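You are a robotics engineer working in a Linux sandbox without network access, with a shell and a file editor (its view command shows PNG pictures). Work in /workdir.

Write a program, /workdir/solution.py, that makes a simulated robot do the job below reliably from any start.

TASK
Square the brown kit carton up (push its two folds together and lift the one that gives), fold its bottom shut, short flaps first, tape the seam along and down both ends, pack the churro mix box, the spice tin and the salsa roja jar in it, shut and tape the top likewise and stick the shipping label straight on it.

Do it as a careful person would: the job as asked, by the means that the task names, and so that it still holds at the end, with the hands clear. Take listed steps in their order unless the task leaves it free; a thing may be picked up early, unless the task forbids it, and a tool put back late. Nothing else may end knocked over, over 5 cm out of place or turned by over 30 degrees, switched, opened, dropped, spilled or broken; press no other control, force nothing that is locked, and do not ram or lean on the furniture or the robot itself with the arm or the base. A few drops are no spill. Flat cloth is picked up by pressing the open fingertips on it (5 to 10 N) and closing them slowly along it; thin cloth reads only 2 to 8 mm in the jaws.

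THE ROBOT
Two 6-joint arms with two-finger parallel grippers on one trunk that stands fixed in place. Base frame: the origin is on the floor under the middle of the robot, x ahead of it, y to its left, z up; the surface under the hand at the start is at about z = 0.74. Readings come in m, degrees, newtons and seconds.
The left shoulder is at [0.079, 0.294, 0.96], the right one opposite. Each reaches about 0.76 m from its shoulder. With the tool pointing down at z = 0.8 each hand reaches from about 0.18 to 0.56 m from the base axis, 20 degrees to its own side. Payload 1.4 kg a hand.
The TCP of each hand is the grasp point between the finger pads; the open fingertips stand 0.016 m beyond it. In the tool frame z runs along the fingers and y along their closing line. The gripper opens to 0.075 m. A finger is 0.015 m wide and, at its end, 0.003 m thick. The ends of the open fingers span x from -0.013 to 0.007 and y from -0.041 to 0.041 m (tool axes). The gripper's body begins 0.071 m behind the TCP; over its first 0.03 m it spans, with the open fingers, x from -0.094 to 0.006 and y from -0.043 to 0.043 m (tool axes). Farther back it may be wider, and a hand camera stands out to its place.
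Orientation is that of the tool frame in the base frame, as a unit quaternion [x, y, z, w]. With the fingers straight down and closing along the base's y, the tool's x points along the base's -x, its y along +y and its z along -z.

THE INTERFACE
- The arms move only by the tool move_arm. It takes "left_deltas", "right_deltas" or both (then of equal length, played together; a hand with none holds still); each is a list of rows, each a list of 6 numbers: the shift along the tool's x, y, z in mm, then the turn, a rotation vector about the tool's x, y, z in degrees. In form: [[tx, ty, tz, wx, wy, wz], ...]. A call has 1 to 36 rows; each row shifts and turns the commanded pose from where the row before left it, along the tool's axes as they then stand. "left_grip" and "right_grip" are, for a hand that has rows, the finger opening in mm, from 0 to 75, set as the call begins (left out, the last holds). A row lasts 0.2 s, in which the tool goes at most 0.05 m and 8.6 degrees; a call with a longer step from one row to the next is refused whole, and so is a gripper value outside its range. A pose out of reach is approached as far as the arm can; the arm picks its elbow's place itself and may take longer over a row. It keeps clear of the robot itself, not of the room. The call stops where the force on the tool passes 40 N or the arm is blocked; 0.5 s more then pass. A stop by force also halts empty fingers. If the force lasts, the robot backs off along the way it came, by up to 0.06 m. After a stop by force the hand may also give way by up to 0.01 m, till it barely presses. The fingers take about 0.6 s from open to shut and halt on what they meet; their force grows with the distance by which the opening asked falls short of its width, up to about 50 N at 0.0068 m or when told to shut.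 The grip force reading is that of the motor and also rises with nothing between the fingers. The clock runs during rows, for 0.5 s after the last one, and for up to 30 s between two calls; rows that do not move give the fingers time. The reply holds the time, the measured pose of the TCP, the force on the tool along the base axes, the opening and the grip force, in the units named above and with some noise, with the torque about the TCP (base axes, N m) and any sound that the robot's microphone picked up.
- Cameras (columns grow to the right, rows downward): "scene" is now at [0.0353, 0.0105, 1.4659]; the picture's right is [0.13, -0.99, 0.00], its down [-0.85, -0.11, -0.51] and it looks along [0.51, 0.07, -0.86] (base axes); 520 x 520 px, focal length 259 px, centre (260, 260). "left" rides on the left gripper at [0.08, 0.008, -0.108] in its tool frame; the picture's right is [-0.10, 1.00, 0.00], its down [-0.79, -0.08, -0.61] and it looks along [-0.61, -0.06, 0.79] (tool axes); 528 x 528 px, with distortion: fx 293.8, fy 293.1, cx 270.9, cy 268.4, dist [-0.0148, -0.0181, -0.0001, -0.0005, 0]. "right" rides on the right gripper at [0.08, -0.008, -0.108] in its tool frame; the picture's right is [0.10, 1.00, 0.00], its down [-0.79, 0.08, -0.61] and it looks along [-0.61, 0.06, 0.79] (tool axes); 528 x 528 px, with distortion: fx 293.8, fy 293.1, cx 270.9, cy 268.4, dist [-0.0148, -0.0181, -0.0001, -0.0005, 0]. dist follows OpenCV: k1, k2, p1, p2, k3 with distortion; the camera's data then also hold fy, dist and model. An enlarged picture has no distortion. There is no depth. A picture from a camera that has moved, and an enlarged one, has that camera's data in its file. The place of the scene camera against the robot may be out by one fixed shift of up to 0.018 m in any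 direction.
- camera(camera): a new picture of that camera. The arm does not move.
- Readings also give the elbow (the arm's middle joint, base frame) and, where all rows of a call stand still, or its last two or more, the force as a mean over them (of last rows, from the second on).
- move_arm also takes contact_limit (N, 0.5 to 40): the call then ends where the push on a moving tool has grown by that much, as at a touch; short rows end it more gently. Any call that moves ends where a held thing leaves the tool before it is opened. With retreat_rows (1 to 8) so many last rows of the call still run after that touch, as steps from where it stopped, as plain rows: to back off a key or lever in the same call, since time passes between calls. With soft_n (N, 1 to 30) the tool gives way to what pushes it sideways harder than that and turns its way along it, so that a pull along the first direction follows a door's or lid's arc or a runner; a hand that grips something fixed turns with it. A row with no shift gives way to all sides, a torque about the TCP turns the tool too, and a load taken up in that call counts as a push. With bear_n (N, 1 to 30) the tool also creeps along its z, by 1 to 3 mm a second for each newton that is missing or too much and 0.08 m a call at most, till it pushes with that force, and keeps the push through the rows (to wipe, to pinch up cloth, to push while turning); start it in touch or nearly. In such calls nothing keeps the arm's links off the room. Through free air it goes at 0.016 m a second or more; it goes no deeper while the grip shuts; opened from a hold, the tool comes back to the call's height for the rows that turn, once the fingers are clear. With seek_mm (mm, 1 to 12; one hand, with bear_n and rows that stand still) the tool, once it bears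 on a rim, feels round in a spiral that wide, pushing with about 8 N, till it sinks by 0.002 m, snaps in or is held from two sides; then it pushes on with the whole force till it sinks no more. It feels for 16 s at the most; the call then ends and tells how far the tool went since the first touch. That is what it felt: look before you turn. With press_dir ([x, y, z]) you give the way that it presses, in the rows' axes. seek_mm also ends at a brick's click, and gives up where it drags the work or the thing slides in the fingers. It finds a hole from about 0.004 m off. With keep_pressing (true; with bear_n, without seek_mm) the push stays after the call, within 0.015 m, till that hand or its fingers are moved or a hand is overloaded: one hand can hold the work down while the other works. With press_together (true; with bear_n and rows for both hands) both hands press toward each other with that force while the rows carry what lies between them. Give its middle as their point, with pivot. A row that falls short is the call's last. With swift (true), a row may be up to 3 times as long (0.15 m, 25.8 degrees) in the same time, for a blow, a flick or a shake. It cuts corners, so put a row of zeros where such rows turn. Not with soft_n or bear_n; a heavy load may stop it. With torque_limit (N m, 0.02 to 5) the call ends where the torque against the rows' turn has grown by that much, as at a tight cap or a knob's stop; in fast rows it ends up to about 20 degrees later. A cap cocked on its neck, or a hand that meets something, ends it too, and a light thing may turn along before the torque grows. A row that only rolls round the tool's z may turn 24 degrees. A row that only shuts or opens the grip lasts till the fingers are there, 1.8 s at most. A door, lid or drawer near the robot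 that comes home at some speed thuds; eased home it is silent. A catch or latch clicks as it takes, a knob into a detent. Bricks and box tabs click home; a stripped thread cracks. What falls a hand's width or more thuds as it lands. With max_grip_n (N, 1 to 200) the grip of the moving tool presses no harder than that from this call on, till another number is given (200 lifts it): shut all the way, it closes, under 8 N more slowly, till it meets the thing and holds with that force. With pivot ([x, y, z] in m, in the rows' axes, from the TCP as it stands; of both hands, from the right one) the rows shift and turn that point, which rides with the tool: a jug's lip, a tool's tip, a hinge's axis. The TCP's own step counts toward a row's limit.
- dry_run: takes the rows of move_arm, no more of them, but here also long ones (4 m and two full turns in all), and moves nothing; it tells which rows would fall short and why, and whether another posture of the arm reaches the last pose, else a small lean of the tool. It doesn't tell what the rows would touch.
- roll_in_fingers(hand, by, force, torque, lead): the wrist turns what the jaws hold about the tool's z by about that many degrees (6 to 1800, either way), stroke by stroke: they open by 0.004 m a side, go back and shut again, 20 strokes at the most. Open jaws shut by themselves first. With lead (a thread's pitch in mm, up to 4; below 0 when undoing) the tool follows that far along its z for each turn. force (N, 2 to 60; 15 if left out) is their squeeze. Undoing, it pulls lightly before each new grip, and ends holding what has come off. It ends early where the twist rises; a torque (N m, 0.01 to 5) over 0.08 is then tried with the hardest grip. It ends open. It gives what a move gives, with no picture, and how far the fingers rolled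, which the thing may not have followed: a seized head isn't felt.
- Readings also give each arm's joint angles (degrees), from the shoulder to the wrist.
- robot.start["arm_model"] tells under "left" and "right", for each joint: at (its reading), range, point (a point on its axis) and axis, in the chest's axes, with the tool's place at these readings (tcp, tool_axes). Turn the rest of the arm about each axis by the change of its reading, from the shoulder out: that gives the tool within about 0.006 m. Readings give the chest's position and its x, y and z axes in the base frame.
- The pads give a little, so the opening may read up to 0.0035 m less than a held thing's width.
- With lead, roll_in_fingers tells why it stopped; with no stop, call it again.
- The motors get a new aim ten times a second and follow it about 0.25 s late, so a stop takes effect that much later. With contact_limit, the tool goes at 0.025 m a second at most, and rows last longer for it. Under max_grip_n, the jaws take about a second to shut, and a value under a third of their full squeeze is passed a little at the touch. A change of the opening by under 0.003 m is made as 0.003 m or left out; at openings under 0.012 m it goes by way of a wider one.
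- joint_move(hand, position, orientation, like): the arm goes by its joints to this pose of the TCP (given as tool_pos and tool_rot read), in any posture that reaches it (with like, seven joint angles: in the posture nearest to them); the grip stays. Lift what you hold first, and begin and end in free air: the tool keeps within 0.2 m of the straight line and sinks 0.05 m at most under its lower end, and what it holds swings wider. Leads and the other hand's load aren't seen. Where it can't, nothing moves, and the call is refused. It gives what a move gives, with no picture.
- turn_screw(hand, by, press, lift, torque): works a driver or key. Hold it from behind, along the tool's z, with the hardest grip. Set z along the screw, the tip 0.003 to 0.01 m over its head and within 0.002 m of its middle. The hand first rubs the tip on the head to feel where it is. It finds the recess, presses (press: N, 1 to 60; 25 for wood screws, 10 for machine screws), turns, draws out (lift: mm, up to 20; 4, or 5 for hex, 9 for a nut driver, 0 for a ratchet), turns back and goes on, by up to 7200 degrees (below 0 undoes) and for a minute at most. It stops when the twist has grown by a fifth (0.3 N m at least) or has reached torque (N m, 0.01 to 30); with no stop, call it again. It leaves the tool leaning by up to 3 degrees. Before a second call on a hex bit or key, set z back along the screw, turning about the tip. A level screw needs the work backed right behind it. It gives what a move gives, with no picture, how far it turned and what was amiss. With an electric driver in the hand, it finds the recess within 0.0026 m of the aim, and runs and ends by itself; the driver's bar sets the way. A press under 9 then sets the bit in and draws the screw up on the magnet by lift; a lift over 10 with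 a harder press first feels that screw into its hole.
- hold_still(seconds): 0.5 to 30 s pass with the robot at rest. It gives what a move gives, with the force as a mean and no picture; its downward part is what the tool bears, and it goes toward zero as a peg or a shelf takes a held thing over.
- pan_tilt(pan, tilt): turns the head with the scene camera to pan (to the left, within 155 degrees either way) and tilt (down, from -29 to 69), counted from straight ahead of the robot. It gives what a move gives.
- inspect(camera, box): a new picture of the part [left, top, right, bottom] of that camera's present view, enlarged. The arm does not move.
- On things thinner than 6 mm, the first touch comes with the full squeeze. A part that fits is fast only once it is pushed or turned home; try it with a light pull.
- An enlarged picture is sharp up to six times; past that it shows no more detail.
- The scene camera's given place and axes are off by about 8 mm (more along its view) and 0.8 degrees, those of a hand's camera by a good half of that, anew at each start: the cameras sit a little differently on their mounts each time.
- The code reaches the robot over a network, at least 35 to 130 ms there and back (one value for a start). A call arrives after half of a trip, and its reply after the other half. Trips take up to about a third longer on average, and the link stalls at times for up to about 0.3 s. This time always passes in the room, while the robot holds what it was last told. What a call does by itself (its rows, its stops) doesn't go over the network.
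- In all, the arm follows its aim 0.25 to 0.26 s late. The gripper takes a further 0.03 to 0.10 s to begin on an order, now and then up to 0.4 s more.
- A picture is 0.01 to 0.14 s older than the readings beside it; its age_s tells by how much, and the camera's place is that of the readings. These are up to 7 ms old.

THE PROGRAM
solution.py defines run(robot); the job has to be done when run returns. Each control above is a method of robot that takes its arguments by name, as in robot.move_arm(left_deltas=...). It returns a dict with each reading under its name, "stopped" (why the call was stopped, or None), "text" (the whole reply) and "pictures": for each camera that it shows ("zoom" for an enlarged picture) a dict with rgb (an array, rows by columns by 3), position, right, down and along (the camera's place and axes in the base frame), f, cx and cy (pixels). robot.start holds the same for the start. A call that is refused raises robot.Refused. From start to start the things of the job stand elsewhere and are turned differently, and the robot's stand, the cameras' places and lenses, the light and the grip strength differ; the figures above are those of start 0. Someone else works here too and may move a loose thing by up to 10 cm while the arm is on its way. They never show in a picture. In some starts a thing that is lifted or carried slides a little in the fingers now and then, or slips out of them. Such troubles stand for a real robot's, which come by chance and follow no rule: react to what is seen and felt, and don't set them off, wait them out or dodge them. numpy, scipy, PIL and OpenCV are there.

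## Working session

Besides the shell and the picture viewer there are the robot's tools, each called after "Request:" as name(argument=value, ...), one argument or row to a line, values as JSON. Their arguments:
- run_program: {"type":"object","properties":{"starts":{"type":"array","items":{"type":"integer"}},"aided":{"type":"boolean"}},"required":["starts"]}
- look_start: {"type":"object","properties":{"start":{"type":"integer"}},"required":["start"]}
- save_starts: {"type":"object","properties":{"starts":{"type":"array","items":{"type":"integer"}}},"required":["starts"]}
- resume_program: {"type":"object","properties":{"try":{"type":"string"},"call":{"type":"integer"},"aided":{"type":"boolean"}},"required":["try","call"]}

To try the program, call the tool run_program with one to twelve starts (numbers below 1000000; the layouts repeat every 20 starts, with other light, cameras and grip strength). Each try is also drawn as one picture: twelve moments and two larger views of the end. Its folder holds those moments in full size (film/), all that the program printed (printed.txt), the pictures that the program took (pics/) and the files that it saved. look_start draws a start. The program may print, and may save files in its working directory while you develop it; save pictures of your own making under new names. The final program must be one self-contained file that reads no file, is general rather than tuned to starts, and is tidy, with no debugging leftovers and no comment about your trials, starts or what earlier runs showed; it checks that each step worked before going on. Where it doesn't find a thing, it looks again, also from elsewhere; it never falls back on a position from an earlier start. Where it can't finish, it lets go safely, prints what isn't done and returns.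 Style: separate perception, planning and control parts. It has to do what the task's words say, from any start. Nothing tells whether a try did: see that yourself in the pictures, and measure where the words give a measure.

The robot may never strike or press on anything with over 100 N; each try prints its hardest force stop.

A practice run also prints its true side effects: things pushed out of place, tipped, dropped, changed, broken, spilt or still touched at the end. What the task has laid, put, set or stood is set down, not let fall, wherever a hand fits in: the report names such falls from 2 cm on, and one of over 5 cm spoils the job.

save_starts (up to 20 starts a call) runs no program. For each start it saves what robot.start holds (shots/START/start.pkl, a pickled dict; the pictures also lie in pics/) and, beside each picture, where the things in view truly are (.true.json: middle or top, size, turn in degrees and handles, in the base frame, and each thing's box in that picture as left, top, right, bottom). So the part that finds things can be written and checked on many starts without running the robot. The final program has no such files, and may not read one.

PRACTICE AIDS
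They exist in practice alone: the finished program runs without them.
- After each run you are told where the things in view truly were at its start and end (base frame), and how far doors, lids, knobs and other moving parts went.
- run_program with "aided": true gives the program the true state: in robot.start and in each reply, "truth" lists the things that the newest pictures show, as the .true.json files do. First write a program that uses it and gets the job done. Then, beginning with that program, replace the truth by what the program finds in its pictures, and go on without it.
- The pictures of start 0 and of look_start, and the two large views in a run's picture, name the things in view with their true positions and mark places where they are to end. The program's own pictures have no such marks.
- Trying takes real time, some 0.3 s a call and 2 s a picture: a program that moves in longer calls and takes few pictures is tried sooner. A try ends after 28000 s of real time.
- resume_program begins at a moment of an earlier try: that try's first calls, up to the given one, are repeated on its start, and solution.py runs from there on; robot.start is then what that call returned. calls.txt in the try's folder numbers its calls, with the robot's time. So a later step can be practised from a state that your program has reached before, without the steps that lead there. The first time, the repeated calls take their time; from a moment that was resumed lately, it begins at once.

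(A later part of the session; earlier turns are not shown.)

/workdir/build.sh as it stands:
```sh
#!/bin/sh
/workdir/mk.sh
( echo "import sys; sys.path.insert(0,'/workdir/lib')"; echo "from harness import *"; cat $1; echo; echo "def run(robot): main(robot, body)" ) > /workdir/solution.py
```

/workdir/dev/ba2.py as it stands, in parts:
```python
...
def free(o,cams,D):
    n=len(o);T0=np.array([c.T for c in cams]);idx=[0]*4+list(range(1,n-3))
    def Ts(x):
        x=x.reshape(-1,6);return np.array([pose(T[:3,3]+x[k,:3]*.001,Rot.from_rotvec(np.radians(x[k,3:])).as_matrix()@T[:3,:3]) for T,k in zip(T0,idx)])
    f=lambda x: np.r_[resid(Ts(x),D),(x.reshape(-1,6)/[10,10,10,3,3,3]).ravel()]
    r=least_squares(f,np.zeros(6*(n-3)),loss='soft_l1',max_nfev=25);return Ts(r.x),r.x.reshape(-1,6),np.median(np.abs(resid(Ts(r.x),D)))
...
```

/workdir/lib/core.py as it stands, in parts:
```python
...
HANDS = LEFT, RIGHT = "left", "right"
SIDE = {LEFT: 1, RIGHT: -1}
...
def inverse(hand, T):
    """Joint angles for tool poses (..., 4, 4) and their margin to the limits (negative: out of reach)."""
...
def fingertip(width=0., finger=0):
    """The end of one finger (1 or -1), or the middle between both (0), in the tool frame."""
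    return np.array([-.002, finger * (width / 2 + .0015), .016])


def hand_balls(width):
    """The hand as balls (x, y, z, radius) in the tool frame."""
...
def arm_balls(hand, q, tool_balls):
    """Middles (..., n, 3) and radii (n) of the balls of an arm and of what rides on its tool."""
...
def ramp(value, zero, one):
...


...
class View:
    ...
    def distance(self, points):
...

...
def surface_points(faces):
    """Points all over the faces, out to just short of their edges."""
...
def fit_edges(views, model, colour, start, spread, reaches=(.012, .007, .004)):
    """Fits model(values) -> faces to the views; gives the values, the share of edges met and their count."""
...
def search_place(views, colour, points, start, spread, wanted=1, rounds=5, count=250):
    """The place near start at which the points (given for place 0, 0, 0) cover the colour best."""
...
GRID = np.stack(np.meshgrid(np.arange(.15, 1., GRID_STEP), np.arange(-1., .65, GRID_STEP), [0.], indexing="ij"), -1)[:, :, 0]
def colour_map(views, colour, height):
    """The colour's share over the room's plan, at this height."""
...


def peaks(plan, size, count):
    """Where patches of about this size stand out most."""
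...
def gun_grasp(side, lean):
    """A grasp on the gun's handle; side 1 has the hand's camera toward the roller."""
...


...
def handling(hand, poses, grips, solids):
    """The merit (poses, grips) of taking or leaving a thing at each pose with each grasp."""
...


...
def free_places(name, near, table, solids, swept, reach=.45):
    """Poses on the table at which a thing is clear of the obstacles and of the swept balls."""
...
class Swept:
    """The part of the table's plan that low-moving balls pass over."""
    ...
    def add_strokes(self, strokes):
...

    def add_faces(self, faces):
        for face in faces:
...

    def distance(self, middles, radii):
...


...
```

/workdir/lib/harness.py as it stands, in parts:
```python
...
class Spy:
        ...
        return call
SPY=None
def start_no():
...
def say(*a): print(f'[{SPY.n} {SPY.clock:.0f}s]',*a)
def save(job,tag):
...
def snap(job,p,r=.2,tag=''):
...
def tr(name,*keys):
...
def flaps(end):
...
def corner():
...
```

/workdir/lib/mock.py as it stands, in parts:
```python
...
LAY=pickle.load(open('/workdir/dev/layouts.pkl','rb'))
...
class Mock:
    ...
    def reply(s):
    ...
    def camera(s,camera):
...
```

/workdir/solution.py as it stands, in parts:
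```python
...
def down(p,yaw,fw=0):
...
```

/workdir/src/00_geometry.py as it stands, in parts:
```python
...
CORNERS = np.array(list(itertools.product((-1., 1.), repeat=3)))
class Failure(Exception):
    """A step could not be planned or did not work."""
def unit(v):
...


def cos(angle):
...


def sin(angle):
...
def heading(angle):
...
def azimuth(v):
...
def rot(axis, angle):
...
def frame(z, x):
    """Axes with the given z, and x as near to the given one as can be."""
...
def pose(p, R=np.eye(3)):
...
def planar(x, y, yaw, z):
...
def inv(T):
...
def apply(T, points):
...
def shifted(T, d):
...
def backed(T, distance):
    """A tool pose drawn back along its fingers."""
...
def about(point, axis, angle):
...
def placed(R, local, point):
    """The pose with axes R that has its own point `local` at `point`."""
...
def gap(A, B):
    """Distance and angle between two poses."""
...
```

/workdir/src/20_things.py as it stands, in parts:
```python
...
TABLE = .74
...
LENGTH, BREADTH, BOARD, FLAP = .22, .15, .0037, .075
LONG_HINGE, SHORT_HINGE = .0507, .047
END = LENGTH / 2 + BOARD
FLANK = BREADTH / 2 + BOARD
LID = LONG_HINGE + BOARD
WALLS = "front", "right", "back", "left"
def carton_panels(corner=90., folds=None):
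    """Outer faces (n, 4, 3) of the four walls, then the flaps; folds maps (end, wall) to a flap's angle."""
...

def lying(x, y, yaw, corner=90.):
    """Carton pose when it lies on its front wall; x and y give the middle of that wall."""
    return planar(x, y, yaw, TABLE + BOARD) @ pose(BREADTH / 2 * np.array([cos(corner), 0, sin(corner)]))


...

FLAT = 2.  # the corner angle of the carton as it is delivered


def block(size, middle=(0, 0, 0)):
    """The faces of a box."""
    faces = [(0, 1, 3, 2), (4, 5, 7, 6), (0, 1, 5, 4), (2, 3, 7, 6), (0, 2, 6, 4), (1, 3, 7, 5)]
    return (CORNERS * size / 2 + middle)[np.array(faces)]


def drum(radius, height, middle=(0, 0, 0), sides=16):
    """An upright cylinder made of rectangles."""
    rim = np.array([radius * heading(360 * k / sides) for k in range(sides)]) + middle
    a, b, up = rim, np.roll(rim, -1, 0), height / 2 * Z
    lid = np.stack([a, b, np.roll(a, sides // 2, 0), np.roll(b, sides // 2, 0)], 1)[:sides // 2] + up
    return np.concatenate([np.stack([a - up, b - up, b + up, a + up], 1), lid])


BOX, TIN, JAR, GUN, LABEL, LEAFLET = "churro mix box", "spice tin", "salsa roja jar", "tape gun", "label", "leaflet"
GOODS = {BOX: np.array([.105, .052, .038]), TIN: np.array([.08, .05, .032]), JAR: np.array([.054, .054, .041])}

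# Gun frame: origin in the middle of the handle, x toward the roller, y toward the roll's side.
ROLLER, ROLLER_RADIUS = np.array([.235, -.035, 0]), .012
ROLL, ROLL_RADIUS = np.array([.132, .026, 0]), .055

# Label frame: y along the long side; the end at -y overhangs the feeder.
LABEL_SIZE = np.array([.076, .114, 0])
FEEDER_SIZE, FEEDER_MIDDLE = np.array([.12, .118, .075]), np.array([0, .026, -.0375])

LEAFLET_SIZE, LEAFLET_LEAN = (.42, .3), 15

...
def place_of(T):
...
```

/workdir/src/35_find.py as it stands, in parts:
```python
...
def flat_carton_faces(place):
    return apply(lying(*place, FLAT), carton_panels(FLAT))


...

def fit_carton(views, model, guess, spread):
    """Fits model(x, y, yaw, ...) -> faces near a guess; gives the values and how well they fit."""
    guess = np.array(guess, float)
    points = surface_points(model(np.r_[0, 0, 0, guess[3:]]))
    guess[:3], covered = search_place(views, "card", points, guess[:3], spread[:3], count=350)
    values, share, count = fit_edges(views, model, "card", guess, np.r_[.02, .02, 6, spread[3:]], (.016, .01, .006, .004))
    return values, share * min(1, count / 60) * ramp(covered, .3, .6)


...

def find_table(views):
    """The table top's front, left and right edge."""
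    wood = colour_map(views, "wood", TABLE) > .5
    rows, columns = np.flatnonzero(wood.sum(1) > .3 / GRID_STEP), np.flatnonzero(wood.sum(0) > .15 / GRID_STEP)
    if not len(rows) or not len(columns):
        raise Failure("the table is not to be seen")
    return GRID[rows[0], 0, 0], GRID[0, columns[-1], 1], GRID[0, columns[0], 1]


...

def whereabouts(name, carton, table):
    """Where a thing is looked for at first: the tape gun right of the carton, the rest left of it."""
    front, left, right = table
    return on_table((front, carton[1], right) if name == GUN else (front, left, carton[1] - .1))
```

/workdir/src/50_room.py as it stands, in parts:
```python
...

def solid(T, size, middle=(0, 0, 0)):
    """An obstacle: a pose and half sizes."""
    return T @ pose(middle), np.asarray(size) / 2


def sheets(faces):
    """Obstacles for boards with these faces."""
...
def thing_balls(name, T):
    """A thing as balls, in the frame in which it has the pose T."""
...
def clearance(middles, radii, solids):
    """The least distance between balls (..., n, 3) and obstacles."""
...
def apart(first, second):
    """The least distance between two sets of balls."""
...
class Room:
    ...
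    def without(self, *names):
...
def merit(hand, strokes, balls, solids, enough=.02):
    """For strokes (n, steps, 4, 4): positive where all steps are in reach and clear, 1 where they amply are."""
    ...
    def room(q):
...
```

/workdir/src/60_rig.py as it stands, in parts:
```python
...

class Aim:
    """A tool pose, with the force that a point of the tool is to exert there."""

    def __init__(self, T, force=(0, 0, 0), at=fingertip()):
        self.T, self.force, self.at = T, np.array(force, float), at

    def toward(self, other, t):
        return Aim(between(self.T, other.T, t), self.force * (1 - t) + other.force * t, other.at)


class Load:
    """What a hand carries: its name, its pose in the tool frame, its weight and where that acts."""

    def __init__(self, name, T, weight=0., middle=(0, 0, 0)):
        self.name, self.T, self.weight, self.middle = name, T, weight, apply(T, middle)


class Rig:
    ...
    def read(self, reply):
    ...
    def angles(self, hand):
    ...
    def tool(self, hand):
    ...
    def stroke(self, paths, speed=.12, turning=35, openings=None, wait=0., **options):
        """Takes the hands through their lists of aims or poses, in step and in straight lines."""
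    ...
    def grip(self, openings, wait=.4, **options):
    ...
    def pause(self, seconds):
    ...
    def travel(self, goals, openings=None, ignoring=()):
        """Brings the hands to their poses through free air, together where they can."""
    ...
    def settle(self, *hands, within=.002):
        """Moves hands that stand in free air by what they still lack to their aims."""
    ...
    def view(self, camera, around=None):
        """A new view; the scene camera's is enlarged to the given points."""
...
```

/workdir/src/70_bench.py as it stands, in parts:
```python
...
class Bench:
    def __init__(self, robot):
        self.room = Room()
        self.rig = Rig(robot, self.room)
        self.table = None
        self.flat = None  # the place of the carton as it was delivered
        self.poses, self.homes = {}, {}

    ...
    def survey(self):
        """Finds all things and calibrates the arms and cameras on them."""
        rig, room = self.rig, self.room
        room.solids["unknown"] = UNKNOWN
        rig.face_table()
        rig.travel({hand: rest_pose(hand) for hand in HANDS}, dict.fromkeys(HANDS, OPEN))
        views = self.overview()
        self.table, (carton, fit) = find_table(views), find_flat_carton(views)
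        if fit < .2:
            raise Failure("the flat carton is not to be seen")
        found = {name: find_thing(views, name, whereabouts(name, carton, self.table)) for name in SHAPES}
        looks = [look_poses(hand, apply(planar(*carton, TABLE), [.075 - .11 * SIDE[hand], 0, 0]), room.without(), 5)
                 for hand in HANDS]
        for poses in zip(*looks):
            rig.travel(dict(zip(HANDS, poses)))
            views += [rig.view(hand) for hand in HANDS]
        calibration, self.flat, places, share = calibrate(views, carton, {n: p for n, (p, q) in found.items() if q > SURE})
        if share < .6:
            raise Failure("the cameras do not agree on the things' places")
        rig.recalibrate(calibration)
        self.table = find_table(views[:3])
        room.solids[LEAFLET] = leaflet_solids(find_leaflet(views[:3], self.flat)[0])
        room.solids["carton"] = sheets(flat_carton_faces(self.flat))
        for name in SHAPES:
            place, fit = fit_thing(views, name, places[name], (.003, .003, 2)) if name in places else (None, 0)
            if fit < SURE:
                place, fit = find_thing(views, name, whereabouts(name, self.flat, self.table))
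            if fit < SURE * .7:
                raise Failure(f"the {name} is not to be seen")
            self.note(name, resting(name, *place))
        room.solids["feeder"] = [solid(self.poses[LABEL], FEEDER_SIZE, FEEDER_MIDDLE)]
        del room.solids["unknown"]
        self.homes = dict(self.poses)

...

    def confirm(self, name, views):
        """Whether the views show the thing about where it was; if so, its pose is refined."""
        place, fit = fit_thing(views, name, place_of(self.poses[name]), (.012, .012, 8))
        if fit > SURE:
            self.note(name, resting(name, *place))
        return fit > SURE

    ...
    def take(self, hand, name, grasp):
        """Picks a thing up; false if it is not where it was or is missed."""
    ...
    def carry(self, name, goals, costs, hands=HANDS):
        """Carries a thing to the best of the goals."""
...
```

View /workdir/m.png

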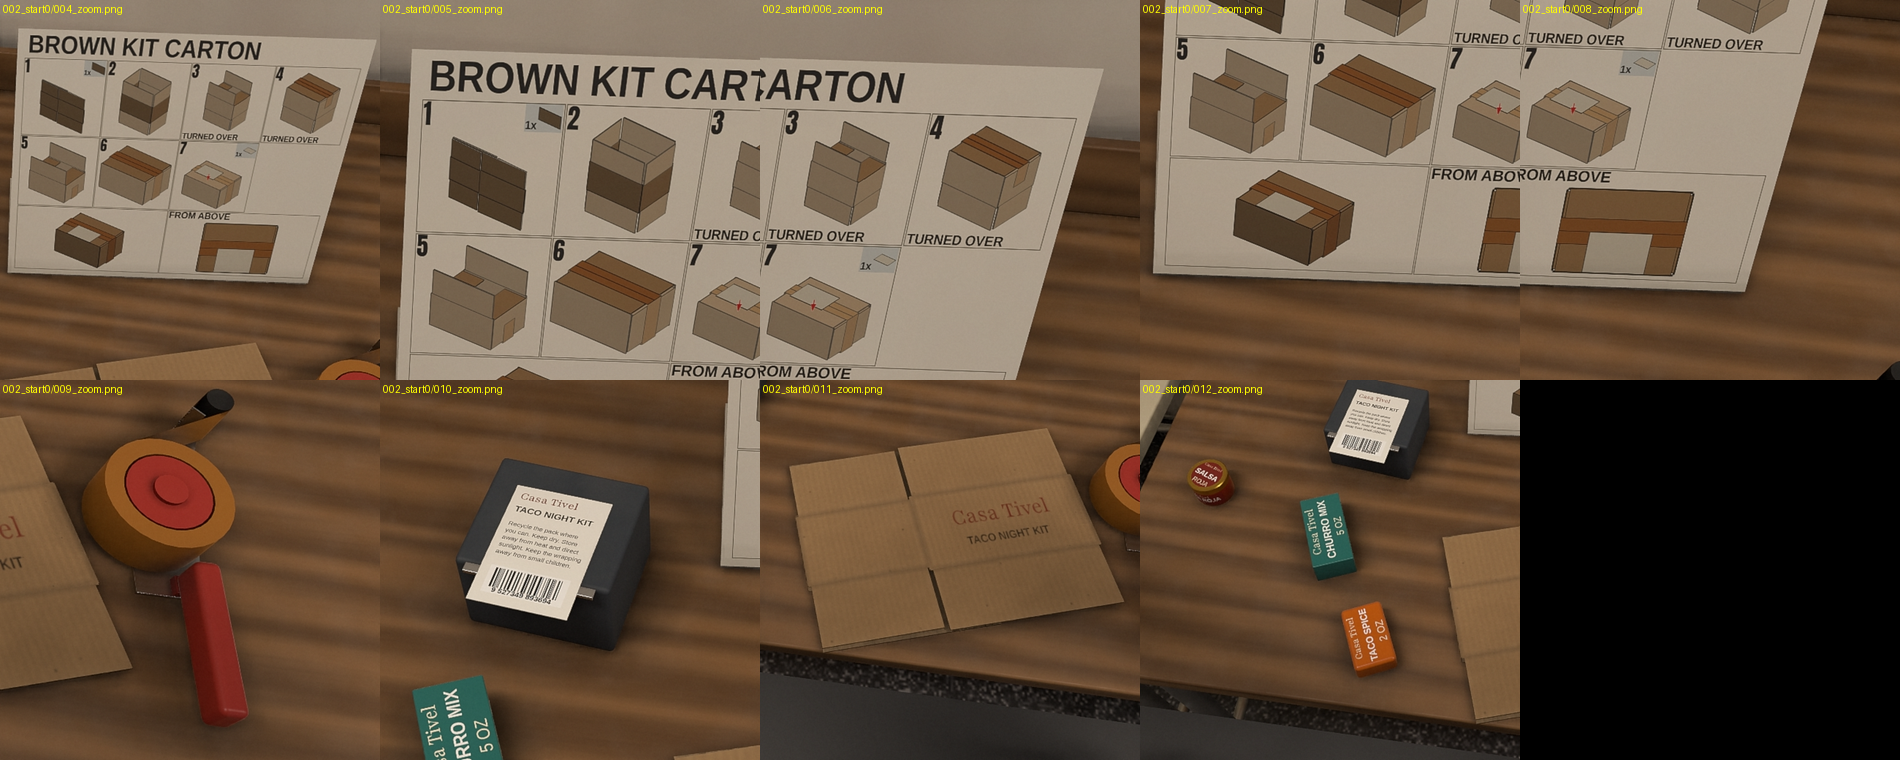

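```bash
cd /workdir && python - <<'E'
p='/workdir/src/20_things.py';s=open(p).read()
a=s.index("def lying(");b=s.index("def block(")
s=s[:a]+'''FLAT = 2.  # the corner angle of the carton as it is delivered
LYING, ON_FLAPS, ON_BOTTOM = "lying", "on its open flaps", "on its shut bottom"
SHORT, LONG = ("left", "right"), ("front", "back")


class Carton:
    """The carton on the table. Lying, its place is that of its front wall; standing, end 1 is whichever is up."""

    def __init__(self, place, stance=LYING, corner=90., short=0., long=0.):
        self.place, self.stance, self.corner = np.array(place, float), stance, corner
        self.short, self.long = np.broadcast_to(short, 2), np.broadcast_to(long, 2)
        self.ground = planar(*place, TABLE)  # x along the seam, to the robot's right
        if stance == LYING:
            self.T = self.ground @ pose(BOARD * Z + BREADTH / 2 * np.array([cos(corner), 0, sin(corner)]))
        else:
            self.T = self.ground @ pose((LID if stance == ON_BOTTOM else LONG_HINGE + FLAP) * Z, rot(X, 90))
        self.lid = planar(*place, self.T[2, 3] + LONG_HINGE)

    def but(self, **changes):
        state = dict(place=self.place, stance=self.stance, corner=self.corner, short=self.short, long=self.long)
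        return Carton(**{**state, **changes})

    def faces(self):
        folds = {(1, wall): angle for wall, angle in zip(SHORT + LONG, (*self.short, *self.long))}
        folds.update({(-1, wall): 90 * (self.stance == ON_BOTTOM) for wall in WALLS})
        return apply(self.T, carton_panels(self.corner, folds))


'''+s[b:]
open(p,'w').write(s)
p='/workdir/src/35_find.py';s=open(p).read()
s=s.replace("apply(lying(*place, FLAT), carton_panels(FLAT))","Carton(place, corner=FLAT).faces()")
a=s.index("def fit_carton");b=s.index("def find_table")
s=s[:a]+'''def fit_carton(views, guess, spread, **free):
    """The carton near a guess and how well it fits; free names the angles that may differ too, and by how much."""
    sizes = [np.size(getattr(guess, name)) for name in free]

    def model(values):
        parts = np.split(values[3:], np.cumsum(sizes)[:-1])
        return guess.but(place=values[:3], **{name: part.squeeze()[()] for name, part in zip(free, parts)})

    values = np.concatenate([guess.place] + [np.ravel(getattr(guess, name)) for name in free])
    points = surface_points(guess.but(place=(0, 0, 0)).faces())
    values[:3], covered = search_place(views, "card", points, guess.place, spread, count=350)
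    values, share, count = fit_edges(views, lambda v: model(v).faces(), "card", values,
                                     np.r_[.02, .02, 6, np.repeat(list(free.values()), sizes)], (.016, .01, .006, .004))
    return model(values), share * min(1, count / 60) * ramp(covered, .3, .6)


def find_flat_carton(views):
    plan = colour_map(views, "card", TABLE + .01) * (GRID[..., 1] < .2)
    fits = [fit_carton(views, Carton((x, y + .075, -90), corner=FLAT), (.08, .08, 50)) for x, y in peaks(plan, .25, 2)]
    return max(fits, key=lambda found: found[1], default=(None, 0))


'''+s[b:]
open(p,'w').write(s)
p='/workdir/src/70_bench.py';s=open(p).read()
s=s.replace("self.flat = None  # the place of the carton as it was delivered","self.carton = None")
s=s.replace('''            raise Failure("the flat carton is not to be seen")
''','''            raise Failure("the flat carton is not to be seen")
        carton = carton.place
''')
s=s.replace("calibration, self.flat, places","calibration, carton, places").replace("views[:3], self.flat)","views[:3], carton)").replace("whereabouts(name, self.flat,","whereabouts(name, carton,")
s=s.replace('''room.solids["carton"] = sheets(flat_carton_faces(self.flat))''','''self.note_carton(Carton(carton, corner=FLAT))''')
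s=s.replace('''    def confirm(''','''    def note_carton(self, carton):
        self.carton, self.room.solids["carton"] = carton, sheets(carton.faces())

    def see_carton(self, spread=(.02, .02, 8), **free):
        """Measures the carton with the scene camera."""
        middle = self.carton.T[:3, 3]
        carton, fit = fit_carton([self.rig.view("scene", middle + CORNERS * [.2, .22, .1])], self.carton, spread, **free)
        if fit > .2:
            self.note_carton(carton)
        return fit

    def confirm(''')
open(p,'w').write(s)
p='/workdir/src/60_rig.py';s=open(p).read()
a=s.index("class Aim:");b=s.index("class Load:")
aim=s[a:b];s=s[:a]+s[b:];open(p,'w').write(s)
p='/workdir/src/50_room.py';s=open(p).read()
s=s.replace("def solid(T, size",aim+"def solid(T, size");open(p,'w').write(s)
E
cat > src/54_carton.py <<'E'


# ======================================================================================
# Planning: strokes on the carton
# ======================================================================================

SKID = .007  # so far open, the right hand's lower finger rides on the table and the upper one meets the fold
FOLD_TIPS = {LEFT: fingertip(0, -1), RIGHT: fingertip(SKID, 1)}
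SQUEEZE = 7.


def poses_of(aims):
    return np.array([aim.T for aim in aims])


def best_style(hand, styles, make, solids, width=0.):
    """Among styles (values..., dislike), the one whose poses make(values...) are best in reach and clear."""
    merits = merit(hand, [make(*style[:-1]) for style in styles], hand_balls(width), solids, .008)
    scores = np.where(merits > 0, merits - [style[-1] for style in styles], -9)
    return styles[scores.argmax()][:-1], scores.max()


def fold_aim(carton, hand, style, along, up, force=(0, 0), lean=45):
    """A fingertip at a place in the carton's cross-section."""
    tilt, skew = style
    R = rot(Z, skew) @ rot(X, tilt) @ frame(SIDE[hand] * sin(lean) * X - cos(lean) * Z, -Y)
    return Aim(carton.ground @ placed(R, FOLD_TIPS[hand], np.array([along, 0, up])),
               carton.ground[:3, :3] @ [force[0], 0, force[1]], FOLD_TIPS[hand])


def raising(carton, styles, corner, push, slack=0.):
    """Both hands on the two folds at this corner angle, pushed toward each other."""
    fold = np.array([LENGTH / 2, BOARD]) + (BREADTH + slack) * np.array([cos(corner), sin(corner)])
    force = push * unit(fold + [LENGTH / 2, 0])
    lean = np.interp(corner, [50, 100], [45, 62])
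    return {LEFT: fold_aim(carton, LEFT, styles[LEFT], -LENGTH / 2 - slack, .002, (force[0], -3), lean),
            RIGHT: fold_aim(carton, RIGHT, styles[RIGHT], *fold, -force)}


def skidding(carton, styles, off, up, push=0., press=0.):
    """Both hands beside the folds of the flat carton."""
    return {LEFT: fold_aim(carton, LEFT, styles[LEFT], -LENGTH / 2 - off, .002 + up, (push, -press)),
            RIGHT: fold_aim(carton, RIGHT, styles[RIGHT], LENGTH / 2 + BREADTH + off, .007 + up, (-push, -press))}


def squaring_strokes(carton, styles):
    steps = [skidding(carton, styles, .02, up) for up in (.04, 0)] + [raising(carton, styles, c, 0) for c in (30, 70, 100, 135)]
    return {hand: poses_of([step[hand] for step in steps]) for hand in HANDS}


def plan_squaring(carton, solids):
    choices = {LEFT: [(t, k, abs(t - 10) / 80 + abs(k) / 80) for t in (0, 10, 20, 30) for k in (-20, -10, 0, 10, 20, 30)],
               RIGHT: [(t, k, t / 40 + abs(k) / 60) for t in (0, 8, 16, 24) for k in (-30, -20, -10, 0, 10)]}
    found = {hand: best_style(hand, choices[hand], lambda *style: squaring_strokes(carton, dict.fromkeys(HANDS, style))[hand], solids)
             for hand in HANDS}
    return {hand: style for hand, (style, _) in found.items()}, min(score for _, score in found.values())


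def attitudes(directions, rolls=range(0, 360, 30)):
    return np.array([frame(z, Z + .01 * Y) @ rot(Z, roll) for z in directions for roll in rolls])


def cone(axis, angles):
    """Directions at these angles from an axis."""
    axes = frame(axis, np.array([.3, .5, .8]))
    return [axes @ (sin(a) * heading(b) + cos(a) * Z) for a in angles for b in np.arange(0, 360, min(360, 15 / (sin(a) + .01)))]


def touching(hand, strokes, boards, solids, width=0., tips=(fingertip(),)):
    """The merit of strokes (n, steps, 4, 4) in which only the tips may touch each step's boards."""
    balls = hand_balls(width)
    merits = merit(hand, strokes, balls, solids, .012)
    away = np.linalg.norm(balls[:, None, :3] - np.array(tips), axis=-1).min(1)
    body = np.c_[balls[:, :3], balls[:, 3] + np.minimum(.08 * away - .002, .004)][away > .012]
    for k, step in enumerate(boards):
        keep = merits > 0
        middles, radii = arm_balls(hand, inverse(hand, strokes[keep, k])[0], body)
        merits[keep] = np.minimum(merits[keep], .6 + clearance(middles, radii, step) / .008)
    return merits


def at_tips(axes, points, tip=fingertip()):
    """Tool poses (n, steps, 4, 4) with axes (n, steps or 1, 3, 3) that have the tip at the points (steps, 3)."""
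    axes = np.broadcast_to(axes, (len(axes), len(points), 3, 3))
    poses = np.broadcast_to(np.eye(4), axes.shape[:2] + (4, 4)).copy()
    poses[..., :3, :3], poses[..., :3, 3] = axes, points - axes @ tip
    return poses


def pick(strokes, merits, dislikes):
    scores = np.where(merits > 0, merits - dislikes, -9)
    return strokes[scores.argmax()], scores.max()


TURNING_GAP = .045


def turning_path(start, goal, angle):
    """Poses of the carton as it is lifted, rolled about its length and set down."""
    path = [start.T]
    for t in np.linspace(0, 1, 2 + abs(angle) // 30):
        place = start.place + (goal.place - start.place) * t
        middle = start.T[:3, 3] + (goal.T[:3, 3] - start.T[:3, 3]) * t
        R = rot(Z, place[2] - start.place[2]) @ start.T[:3, :3] @ rot(X, angle * t)
        path.append(pose([*middle[:2], TABLE + .17], R))
    return np.array(path + [pose(goal.T[:3, 3], path[-1][:3, :3])])


def plan_turning(path, solids):
    """The left hand's two fingertips turn the carton, the right hand's one is its pivot."""
    ends = {hand: apply_all(path, -SIDE[hand] * END * X) for hand in HANDS}
    styles = [(skew, roll) for skew in (-45, -30, -15, 0, 15, 30) for roll in range(0, 360, 15)]
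    grips = np.array([rot(X, roll) @ frame(X, Z) @ rot(Y, skew) for skew, roll in styles])
    left = at_tips(path[:, :3, :3] @ grips[:, None], ends[LEFT])
    yaws = np.array([rot(Z, azimuth(T[:3, 0])) for T in path])
    axes = attitudes(cone(-X, (15, 30, 45, 58)))
    right = at_tips(yaws @ axes[:, None], ends[RIGHT])
    boards = [[solid(T, [2 * END, .25, 2 * FLANK])] for T in path]
    tips = [fingertip(TURNING_GAP, f) for f in (-1, 1)]
    found = {LEFT: pick(left, touching(LEFT, left, boards, solids, TURNING_GAP, tips), np.abs(styles)[:, 0] / 200),
             RIGHT: pick(right, touching(RIGHT, right, boards, solids), .6 * (1 + axes[:, 0, 2]))}
    return {hand: poses for hand, (poses, _) in found.items()}, min(score for _, score in found.values())


def on_flap(carton, wall, angle, radius, along=0.):
    """A point on the outside of an upper flap that is folded in by the angle, and the way to push it."""
    out = {"left": -X, "right": X, "front": Y, "back": -Y}[wall]
    hinge = out * LENGTH / 2 + (SHORT_HINGE - LONG_HINGE) * Z if wall in SHORT else out * BREADTH / 2
    normal = out * cos(angle) + Z * sin(angle)
    point = hinge + radius * (Z * cos(angle) - out * sin(angle)) + BOARD * normal + along * (Y if wall in SHORT else X)
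    return apply(carton.lid, point), -carton.lid[:3, :3] @ normal


def plan_short_flaps(carton, angles, solids):
    found = {}
    for hand in HANDS:
        points = np.array([on_flap(carton, hand, angle, .05)[0] for angle in angles])
        axes = carton.lid[:3, :3] @ attitudes(cone(SIDE[hand] * .7 * X - Z, (0, 15, 30)), range(0, 360, 20))
        hinge = SIDE[hand] * carton.lid[:3, 1]
        follow = np.array([[rot(hinge, share * angle) for angle in angles] for share in (0, .15, .3)])
        strokes = at_tips((follow[:, None] @ axes[:, None]).reshape(-1, len(angles), 3, 3), points)
        other_side = solid(carton.lid, [.2, .6, 1.], [SIDE[hand] * .11, 0, 0])
        boards = [sheets(carton.but(short=max(angle, 0)).faces()) + [other_side] for angle in angles]
        found[hand] = pick(strokes, touching(hand, strokes, boards, solids), 0)
    return {hand: poses for hand, (poses, _) in found.items()}, min(score for _, score in found.values())


def gun_pose(roller, way, elevation):
    """The upright gun with its roller at a point; at elevation 0 the handle leads along the way."""
    u = -(way * cos(elevation) + Z * sin(elevation))
    v = Z * cos(elevation) - way * sin(elevation)
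    return placed(np.c_[u, v, np.cross(u, v)], ROLLER, roller)
E
cat >> src/00_geometry.py <<'E'


def apply_all(poses, point):
    return poses[..., :3, :3] @ point + poses[..., :3, 3]
E
cat > dev/x1.py <<'E'
def seq(steps): return {h:[s[h] for s in steps] for h in HANDS}
def tips(b):
    p={h:apply(inv(b.carton.ground)@b.rig.tool(h),FOLD_TIPS[h]) for h in HANDS};return p
def force(b,h): return np.array(b.rig.reply[h+'_contact_force'])
def clear(b,swept,names):
    for n in names:
        balls=thing_balls(n,b.poses[n])
        if swept.distance(balls[:,:3],balls[:,3])>.008: continue
        goals=free_places(n,b.poses[n][:2,3],b.table,b.room.without(n,'table'),swept,.35)
        costs=np.linalg.norm(goals[:,:2,3]-b.poses[n][:2,3],axis=1)*2+np.array([gap(g,b.poses[n])[1] for g in goals])/300
        k=np.argsort(costs)[:500];say('carry',n,len(goals));b.carry(n,goals[k],costs[k]);say('put',place_of(b.poses[n]),tr('red tape gun' if n==GUN else n))
FIXED=lambda b:b.room.without('carton',*GOODS,GUN)
def carton_test(b,var):
    rig=b.rig;c=b.carton
    styles,score=plan_squaring(c,FIXED(b));say('styles',styles,score)
    lying=Carton(c.place);best=None
    for x,y,yaw in itertools.product((.40,.44,.48),(0,-.05,-.1),(-90,-75)):
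        if x<b.table[0]+.1: continue
        goal=Carton((x,y,yaw),ON_FLAPS)
        if clearance(surface_points(goal.faces()),.03,b.room.without('carton',*GOODS,GUN,'table'))<0: continue
        path=turning_path(lying,goal,-90);t,s1=plan_turning(path,FIXED(b))
        if s1<0: continue
        f,s2=plan_short_flaps(goal,(-20,10,50,90,135),FIXED(b))
        if best is None or min(s1,s2)>best[0]: best=min(s1,s2),goal,t,path
        if best[0]>.5: break
    say('goal',best[0],best[1].place);goal=best[1]
    sw=Swept();sw.add_strokes(squaring_strokes(c,styles));sw.add_strokes(best[2]);sw.add_faces(c.faces());sw.add_faces(goal.faces())
    clear(b,sw,[TIN,BOX,JAR,GUN]);save(b,'clear')
    def rep(tag): p=tips(b);say(tag,'l',p[LEFT]*1e3//1,'r',p[RIGHT]*1e3//1,'d %.0f'%(1e3*np.linalg.norm(p[LEFT]-p[RIGHT])),'F',[(force(b,h)@c.ground[:3,:3]).round() for h in HANDS],corner())
    a=skidding(c,styles,.02,.04);rig.travel({h:a[h].T for h in HANDS},{LEFT:0,RIGHT:SKID})
    rig.stroke(seq([skidding(c,styles,.02,0,0,3)]),speed=.08);rep('touch')
    rig.stroke(seq([skidding(c,styles,0,0,0,3),skidding(c,styles,0,0,5,3)]),speed=.04);rep('load')
    F=(11,14)[var%2]
    def lifted(up,push):
        s=skidding(c,styles,0,0,push,3);s[RIGHT]=fold_aim(c,RIGHT,styles[RIGHT],.257,up,(-push,0));return s
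    rig.stroke(seq([lifted(.04,8),lifted(.05,F)]),speed=.04);rep('lift')
    for A,push in ((35,F),(50,9),(70,5),(90,3),(112,3),(130,3)):
        rig.stroke(seq([raising(c,styles,A,push)]),speed=.06);rep(A)
        if A==50 and np.linalg.norm(np.subtract(*tips(b).values()))>.352: say('not open');return
    A=130
    for k in range(3):
        rig.pause((6,12)[var//2%2]);rep('held')
        rig.stroke(seq([raising(c,styles,q,0,.018) for q in (115,95,70)]),speed=.15);rep('free')
        b.note_carton(Carton(c.place,corner=88.));fit=b.see_carton(corner=8);say('seen',fit,b.carton.place,b.carton.corner,tr('brown kit carton'));snap(b,b.carton.T[:3,3]) if k==0 else 0
        if b.carton.corner>86 or k==2: break
        A+=min(8,(89-b.carton.corner)*.7);c=b.carton
        rig.stroke(seq([raising(c,styles,90,0,.012),raising(c,styles,100,2),raising(c,styles,A,3)]),speed=.1);rep(A)
    a=raising(c,styles,70,0,.018);rig.stroke({h:[backed(a[h].T,.04)] for h in HANDS});save(b,'square')
    c=b.carton;path=turning_path(c,goal,-90);t,s=plan_turning(path,b.room.without('carton'));say('turn',s,[inverse(h,t[h])[0][[0,-1],3:].round() for h in HANDS])
    off=lambda h,k,d:Aim(shifted(t[h][k],-SIDE[h]*d*path[k][:3,0]))
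    on=lambda h,k:Aim(t[h][k],SIDE[h]*SQUEEZE*path[k][:3,0])
    rig.travel({h:off(h,0,.025).T for h in HANDS},{LEFT:TURNING_GAP,RIGHT:0})
    rig.stroke({h:[off(h,0,0),on(h,0)] for h in HANDS},speed=.05);say('squeezed',[(force(b,h)@c.ground[:3,:3]).round() for h in HANDS],corner())
    rig.stroke({h:[on(h,k) for k in range(1,len(path)-1)] for h in HANDS},speed=.1);say('turned',tr('brown kit carton'),corner());snap(b,goal.T[:3,3])
    rig.stroke({h:[on(h,-1)] for h in HANDS},speed=.06)
    rig.stroke({h:[off(h,-1,0),off(h,-1,.03)] for h in HANDS},speed=.06)
    b.note_carton(goal);fit=b.see_carton(corner=4);say('stands',fit,b.carton.place,b.carton.corner,tr('brown kit carton'),corner(),flaps('bottom'),flaps('top'));snap(b,goal.T[:3,3]);save(b,'turned')
    c=b.carton;angles=(-20,10,50,90,(125,140)[var%2]);f,s=plan_short_flaps(c,angles,b.room.without('carton'));say('short',s,[(c.lid[:3,:3].T@f[h][-1][:3,:3])[:,[0,2]].T.round(1) for h in HANDS])
    if s<0: return
    rig.travel({h:f[h][0] for h in HANDS},{LEFT:0})
    for k in range(1,5): rig.stroke({h:[f[h][k]] for h in HANDS},speed=.08);say(angles[k],flaps('bottom'),[(force(b,h)@c.ground[:3,:3]).round() for h in HANDS])
    snap(b,c.lid[:3,3])
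    for hold in (0,6,12):
        if hold: rig.stroke({h:list(f[h][2:]) for h in HANDS});rig.pause(hold);say('held',flaps('bottom'))
        rig.stroke({h:list(f[h][[3,2,1]]) for h in HANDS});say('free',hold,flaps('bottom'),flaps('top'),corner(),tr('brown kit carton'))
    snap(b,c.lid[:3,3]);save(b,'short')
def tape_test(b,var):
    rig=b.rig;c=b.carton;G=gun_grasp(1,10)
    if handling(RIGHT,b.poses[GUN][None],G[None],b.room.without(GUN))[0,0]<.3:
        sw=Swept();sw.add_faces(c.faces())
        goals=free_places(GUN,b.poses[GUN][:2,3],b.table,b.room.without(GUN,'table'),sw,.25)
        m=handling(RIGHT,goals,G[None],b.room.without(GUN))[:,0];goals=goals[m>.5]
        costs=np.linalg.norm(goals[:,:2,3]-b.poses[GUN][:2,3],axis=1)*2+np.array([gap(g,b.poses[GUN])[1] for g in goals])/200
        say('park',len(goals));b.carry(GUN,goals,costs,[RIGHT]);say('parked',place_of(b.poses[GUN]),tr('red tape gun','handles','yaw'))
    say('take',b.take(RIGHT,GUN,G),rig.widths[RIGHT],tr('red tape gun','handles','yaw','tilt'),rig.tool(RIGHT)@rig.loads[RIGHT].T@[0,0,0,1]);save(b,'gun')
    L=rig.loads[RIGHT].T;el=(50,75,60,90)[var%4];press=(6,6,3,10)[var%4];best=(-9,)
    hold=Aim(c.ground@placed(poke:=rot(X,10)@frame(X-Z,-Y),fingertip(),np.array([-.06,0,.011])),-8*Z)
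    for s,a,az in itertools.product((.24,.2),(-.09,-.03,.03,.09),(180,195,165,210,225)):
        P=apply(c.ground,[s,a,.011+ROLLER_RADIUS]);t=c.ground[:3,:3]@heading(az)
        if abs(a+.14*sin(az))>.1: continue
        S=np.array([gun_pose(P+t*d+Z*u,t,e)@inv(L) for d,u,e in ((0,.03,el),(0,0,el),(.11,0,el),(.11,0,110),(.11,.01,145))])
        m=merit(RIGHT,S[None],hand_balls(.02),b.room.without('carton'))[0]
        if m>best[0]: best=m,P,t
    m,P,t=best;say('tape path',m,P,t,'el',el,'press',press)
    if m<0: return
    A=lambda d,u,e,f=0,pull=0:Aim(gun_pose(P+t*d+Z*u,t,e)@inv(L),-f*Z+pull*t,apply(L,ROLLER))
    def rep(tag,pic=True):
        r=apply(rig.tool(RIGHT)@L,ROLLER)-P;say(tag,'roller',np.array([r@t,r@np.cross(Z,t),r[2]])*1e3//1,'F',np.array([force(b,RIGHT)@t,force(b,RIGHT)[2]]).round(1),'w',rig.widths[RIGHT],tr('red tape gun','handles','centre','tilt'),tr('brown kit carton','centre'),[k for k in H.SPY.truth if 'tape' in k or 'strip' in k],re.findall('[^.]*(?:heard|sound)[^.]*',rig.reply['text']))
        if pic:
            snap(b,P+t*.06+.05*Z,.13);cv2.imwrite(f'snap_{H.SPY.n:03d}h.png',rig.view(RIGHT).rgb[...,::-1])
    rig.travel({LEFT:backed(hold.T,.03),RIGHT:A(0,.04,el).T},{LEFT:0},ignoring=[BOX,TIN,JAR]);rig.stroke({LEFT:[hold]});rep('above')
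    rig.stroke({RIGHT:[A(0,0,el),A(0,0,el,press)]},speed=.04);rep('press',False)
    rig.stroke({RIGHT:[A(.05,0,el,press)]},speed=.04);rep('roll',False)
    rig.stroke({RIGHT:[A(.11,0,el,press,1)]},speed=.04);rep('roll')
    u=(0,0,.025,.01)[var%4]
    for e in (100,120,135,150): rig.stroke({RIGHT:[A(.11+u,u,e,press*(u==0))]},speed=.06);rep(f'tilt {e}',e in (120,150))
    rig.stroke({RIGHT:[A(.13+u,u+.01,150)]},speed=.04);rep('on',False)
    rig.stroke({RIGHT:[A(.15+u,.07,120)]},speed=.04);rep('up');rig.pause(2);rep('end')
def label_test(b,var):
    rig=b.rig;T=b.poses[LABEL];best=(-9,)
    for az,pitch,up in itertools.product((0,20,-20,40,-40,60,-60),(0,10,20,30),(1,-1)):
        z=rot(Z,az)@(Y*cos(pitch)-Z*sin(pitch));G=placed(frame(z,up*np.cross(z,Z)),fingertip(),np.array([-.02*sin(az)*-1,-.042,0]))
        S=np.array([T@backed(G,d) for d in (.05,0)]);m=merit(LEFT,S[None],hand_balls(.02),b.room.without(LABEL,'feeder'),.01)[0]
        if m>0 and m-pitch/40-abs(az)/200>best[0]: best=m-pitch/40-abs(az)/200,G,(az,pitch,up)
    say('label grasp',best[0],best[2]);G=best[1]
    def rep(tag,p):
        say(tag,rig.widths[LEFT],tr('shipping label','centre','yaw','tilt','size','foot_top_z'),(rig.tool(LEFT)@inv(G))[:3,3]);snap(b,p,.1);cv2.imwrite(f'snap_{H.SPY.n:03d}h.png',rig.view(LEFT).rgb[...,::-1])
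    rig.travel({LEFT:T@backed(G,.05)},{LEFT:.02});rig.settle(LEFT);rep('before',T[:3,3])
    rig.stroke({LEFT:[T@G]},speed=.05);rig.grip({LEFT:0},wait=.6);rep('shut',T[:3,3])
    rig.stroke({LEFT:[shifted(T@G,.015*Z),shifted(T@G,.08*Z)]},speed=.04);rep('lifted',T[:3,3]+.06*Z)
    c=b.carton;best=(-9,)
    for s,a,yaw,tilt in itertools.product((-.03,.03,.1),(-.04,0,.04),range(-180,1,20),(15,25,35)):
        P=c.ground@planar(s,a,yaw,.011);tip=apply(P@G,fingertip());ax=np.cross(Z,(P@G)[:3,2])
        Q=shifted(about(tip,ax,tilt)@P@G,(.012,.03)[var%2]*Z);m=merit(LEFT,np.array([[shifted(Q,.08*Z),Q]]),hand_balls(.02),b.room.without(LABEL),.008)[0]
        if m>0 and m-tilt/50>best[0]: best=m-tilt/50,Q,P,tilt
    m,Q,P,tilt=best;say('lay',m,tilt,P[:3,3])
    rig.travel({LEFT:shifted(Q,.1*Z)},ignoring=[LABEL]);rep('over',P[:3,3]+.06*Z)
    rig.stroke({LEFT:[Q]},speed=.04);rep('down',P[:3,3])
    ax=attitudes(cone(-Z,(0,15,30,45)));pt=apply(P,[0,.025,0]);S=at_tips(ax[:,None],np.array([pt+.05*Z,pt]))
    ms=merit(RIGHT,S,hand_balls(0),b.room.without('carton',LABEL),.005);ok=ms>0
    ms[ok]=np.minimum(ms[ok],apart(arm_balls(RIGHT,inverse(RIGHT,S[ok,1])[0],hand_balls(0)),rig.body(LEFT))/.05);S,m=pick(S,ms,0);say('press',m)
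    if m>0:
        rig.travel({RIGHT:S[0]},{RIGHT:0},ignoring=[LABEL]);rig.stroke({RIGHT:[S[1],Aim(S[1],-6*Z)]},speed=.05);rep('pressed',P[:3,3])
    rig.grip({LEFT:.012});rep('opened',P[:3,3])
    rig.stroke({LEFT:[shifted(Q,-.04*unit(Q[:3,2]*[1,1,0]))]},speed=.03);rep('drawn',P[:3,3])
    if m>0: rig.stroke({RIGHT:[S[0]]})
    rig.stroke({LEFT:[backed(Q,.1)]});rep('end',P[:3,3])
import harness as H
PLAN={0:(tape_test,0),3:(tape_test,1),7:(tape_test,2),9:(tape_test,3),4:(label_test,0),10:(label_test,1),1:(carton_test,0),2:(carton_test,1),5:(carton_test,2),6:(carton_test,3),8:(carton_test,0),11:(carton_test,1)}
def body(robot,s=None):
    s=start_no() if s is None else s
    Bench.belief=lambda b:b.carton and b.carton.faces()
    b=Bench(robot);robot.r.job=b if hasattr(robot.r,'frames') else None
    b.survey();say('survey',b.carton.place,tr('brown kit carton'),b.rig.calibration.offsets);save(b,'survey')
    f,var=PLAN[s%20];f(b,var)
E
sed -i 's/;robot.r.job=b if hasattr(robot.r,.frames.) else None/\n    if H.DRY: robot.r.job=b/' dev/x1.py; sed -i 's/^SPY=None/SPY=None;DRY=False/' lib/harness.py
cat > dry.py <<'E'
import os;os.environ['OMP_NUM_THREADS']=os.environ['OPENBLAS_NUM_THREADS']='1'
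import sys;sys.path.insert(0,'/workdir/lib');sys.path.insert(0,'/workdir')
import harness as H,traceback,cv2
cv2.setNumThreads(1)
from mock import *
import solution
H.DRY=True
for s in map(int,sys.argv[1:]):
    d=f'/tmp/dry/start{s}';os.system(f'rm -rf {d}');os.makedirs(d);os.chdir(d)
    m=Mock(LAY[s]);H.SPY=H.Spy(m);print('==',s)
    try: solution.body(H.SPY)
    except Exception: traceback.print_exc(limit=-3,file=sys.stdout)
    print('== time',round(m.t),'cpu',round(m.compute),'pics',m.pics,'beyond',m.worst[:6],flush=True)
E
./build.sh dev/x1.py; python dry.py 1 0 4 2>&1 | sed 's/np.float64//g; s/array//g' | cut -c1-170
```

```text
== 1
[21 17s] survey [  0.497  -0.141 -87.972] None {'left': ([ 0.342,  0.147, -0.053,  0.159, -0.007,  0.407]), 'right': ([ 0.125,  0.119,  0.107,  0.17 ,  0.096, -0.085])}
[21 17s] checkpoint survey
[21 17s] styles {'left': (10, 20), 'right': (0, -30)} 0.3311321589443891
[21 17s] goal 0.3608554787586752 [  0.4   -0.05 -75.  ]
[21 17s] carry spice tin 680
[32 45s] put [  0.365   0.135 -90.   ] None
[32 45s] carry churro mix box 512
[42 57s] put [  0.575   0.255 -90.   ] None
[42 57s] carry salsa roja jar 528
[52 69s] put [  0.455   0.225 -90.   ] None
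[52 69s] carry tape gun 279
[63 82s] put [ 0.475 -0.625  0.   ] None
[63 82s] checkpoint clear
[65 86s] touch l [-141.  -12.  -18.] r [283.  -6.  -7.] d 423 F [([0., 0., 0.]), ([0., 0., 0.])] None
[66 88s] load l [-97. -15.  -2.] r [237. -12.  -2.] d 334 F [([0., 0., 0.]), ([0., 0., 0.])] None
[67 91s] lift l [-70. -22.  19.] r [204. -12.  65.] d 278 F [([0., 0., 0.]), ([0., 0., 0.])] None
[68 92s] 35 l [-72. -21.  18.] r [186. -16.  92.] d 268 F [([0., 0., 0.]), ([0., 0., 0.])] None
[69 93s] 50 l [-82. -19.  10.] r [171. -14. 116.] d 274 F [([0., 0., 0.]), ([0., 0., 0.])] None
[70 95s] 70 l [-102.  -16.   -6.] r [144.  -9. 140.] d 286 F [([0., 0., 0.]), ([0., 0., 0.])] None
[71 96s] 90 l [-110.  -14.  -13.] r [101.  -7. 149.] d 266 F [([0., 0., 0.]), ([0., 0., 0.])] None
[72 98s] 112 l [-111.  -13.  -15.] r [ 47.  -7. 136.] d 218 F [([0., 0., 0.]), ([0., 0., 0.])] None
[73 99s] 130 l [-111.  -13.  -15.] r [  8.  -8. 111.] d 173 F [([0., 0., 0.]), ([0., 0., 0.])] None
[74 105s] held l [-111.  -13.  -15.] r [  8.  -8. 111.] d 173 F [([0., 0., 0.]), ([0., 0., 0.])] None
[75 107s] free l [-138.  -12.  -19.] r [167.  -1. 161.] d 354 F [([0., 0., 0.]), ([0., 0., 0.])] None
[76 107s] seen 0.8166666666666667 [  0.492  -0.141 -87.876] 87.8265979090746 None
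[78 108s] checkpoint square
[78 108s] turn 0.9196152422706633 [([[-62.,  39., -59.],
       [-39.,  19.,  12.]]), ([[43., 26., 80.],
       [44., 26., 78.]])]
[80 114s] squeezed [([0., 0., 0.]), ([0., 0., 0.])] None
[81 119s] turned None None
[85 122s] stands 0.7613636363636364 [  0.396  -0.051 -75.205] 89.68811218003093 None None [None, None, None, None] [None, None, None, None]
[86 122s] checkpoint turned
[86 122s] short 0.4807913899631582 [([[ 0.3, -0.8, -0.4],
       [ 0.1,  0.5, -0.9]]), ([[ 0. , -0.9, -0.5],
       [-0.2,  0.5, -0.9]])]
[88 126s] 10 [None, None, None, None] [([0., 0., 0.]), ([0., 0., 0.])]
[89 127s] 50 [None, None, None, None] [([0., 0., 0.]), ([0., 0., 0.])]
[90 129s] 90 [None, None, None, None] [([0., 0., 0.]), ([0., 0., 0.])]
[91 130s] 125 [None, None, None, None] [([0., 0., 0.]), ([0., 0., 0.])]
[93 132s] free 0 [None, None, None, None] [None, None, None, None] None None
[95 139s] held [None, None, None, None]
[96 141s] free 6 [None, None, None, None] [None, None, None, None] None None
[98 155s] held [None, None, None, None]
[99 157s] free 12 [None, None, None, None] [None, None, None, None] None None
[100 157s] checkpoint short
== time 157 cpu 19 pics 26 beyond []
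== 0
[21 18s] survey [  0.368  -0.079 -72.894] None {'left': ([ 0.128,  0.136,  0.048,  0.01 , -0.054,  0.238]), 'right': ([ 0.318,  0.003,  0.325, -0.174,  0.03 ,  0.191])}
[21 18s] checkpoint survey
[21 18s] park 66
[32 41s] parked [ 0.33  -0.535 30.   ] None
[37 48s] take True 0.020999999999999998 None [ 0.336 -0.533  0.831  1.   ]
[37 48s] checkpoint gun
[37 48s] tape path 1.0 [ 0.525 -0.282  0.763] [-0.294  0.956  0.   ] el 50 press 6
[39 57s] above roller [ -9. -31.  87.] F [0. 0.] w 0.020999999999999998 None None [] []
[42 60s] press roller [  5.  11. -16.] F [0. 0.] w 0.020999999999999998 None None [] []
[43 62s] roll roller [ 53.   9. -13.] F [0. 0.] w 0.020999999999999998 None None [] []
[44 65s] roll roller [124.   1. -12.] F [0. 0.] w 0.020999999999999998 None None [] []
[47 69s] tilt 100 roller [100.   8. -12.] F [0. 0.] w 0.020999999999999998 None None [] []
[48 70s] tilt 120 roller [ 94.  -1. -12.] F [0. 0.] w 0.020999999999999998 None None [] []
[51 72s] tilt 135 roller [ 93.  -6. -15.] F [0. 0.] w 0.020999999999999998 None None [] []
[52 74s] tilt 150 roller [ 96.  -6. -19.] F [0. 0.] w 0.020999999999999998 None None [] []
[55 76s] on roller [127.  -8.  31.] F [0. 0.] w 0.020999999999999998 None None [] []
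[56 81s] up roller [143. -25. 103.] F [0. 0.] w 0.020999999999999998 None None [] []
[59 83s] end roller [143. -25. 103.] F [0. 0.] w 0.020999999999999998 None None [] []
== time 83 cpu 10 pics 29 beyond []
== 4
[21 19s] survey [  0.333  -0.074 -73.871] None {'left': ([0.134, 0.107, 0.035, 0.026, 0.005, 0.244]), 'right': ([ 0.321,  0.029,  0.398, -0.338, -0.006,  0.099])}
[21 19s] checkpoint survey
[21 19s] label grasp 0.55 (40, 10, -1)
[22 30s] before 0.02 None [0.536 0.161 0.824]
[26 33s] shut 0 None [0.577 0.188 0.815]
[29 36s] lifted 0 None [0.577 0.188 0.895]
[31 36s] lay -0.2717136200798153 35 [ 0.363 -0.034  0.751]
[32 39s] over 0 None [ 0.36  -0.027  0.84 ]
[35 42s] down 0 None [ 0.36  -0.027  0.74 ]
[37 42s] press 1.0
[39 47s] pressed 0 None [ 0.36  -0.027  0.74 ]
[42 49s] opened 0.012 None [ 0.36  -0.027  0.74 ]
[45 51s] drawn 0.012 None [0.342 0.009 0.74 ]
[49 54s] end 0.012 None [0.329 0.036 0.811]
== time 54 cpu 9 pics 33 beyond []
```

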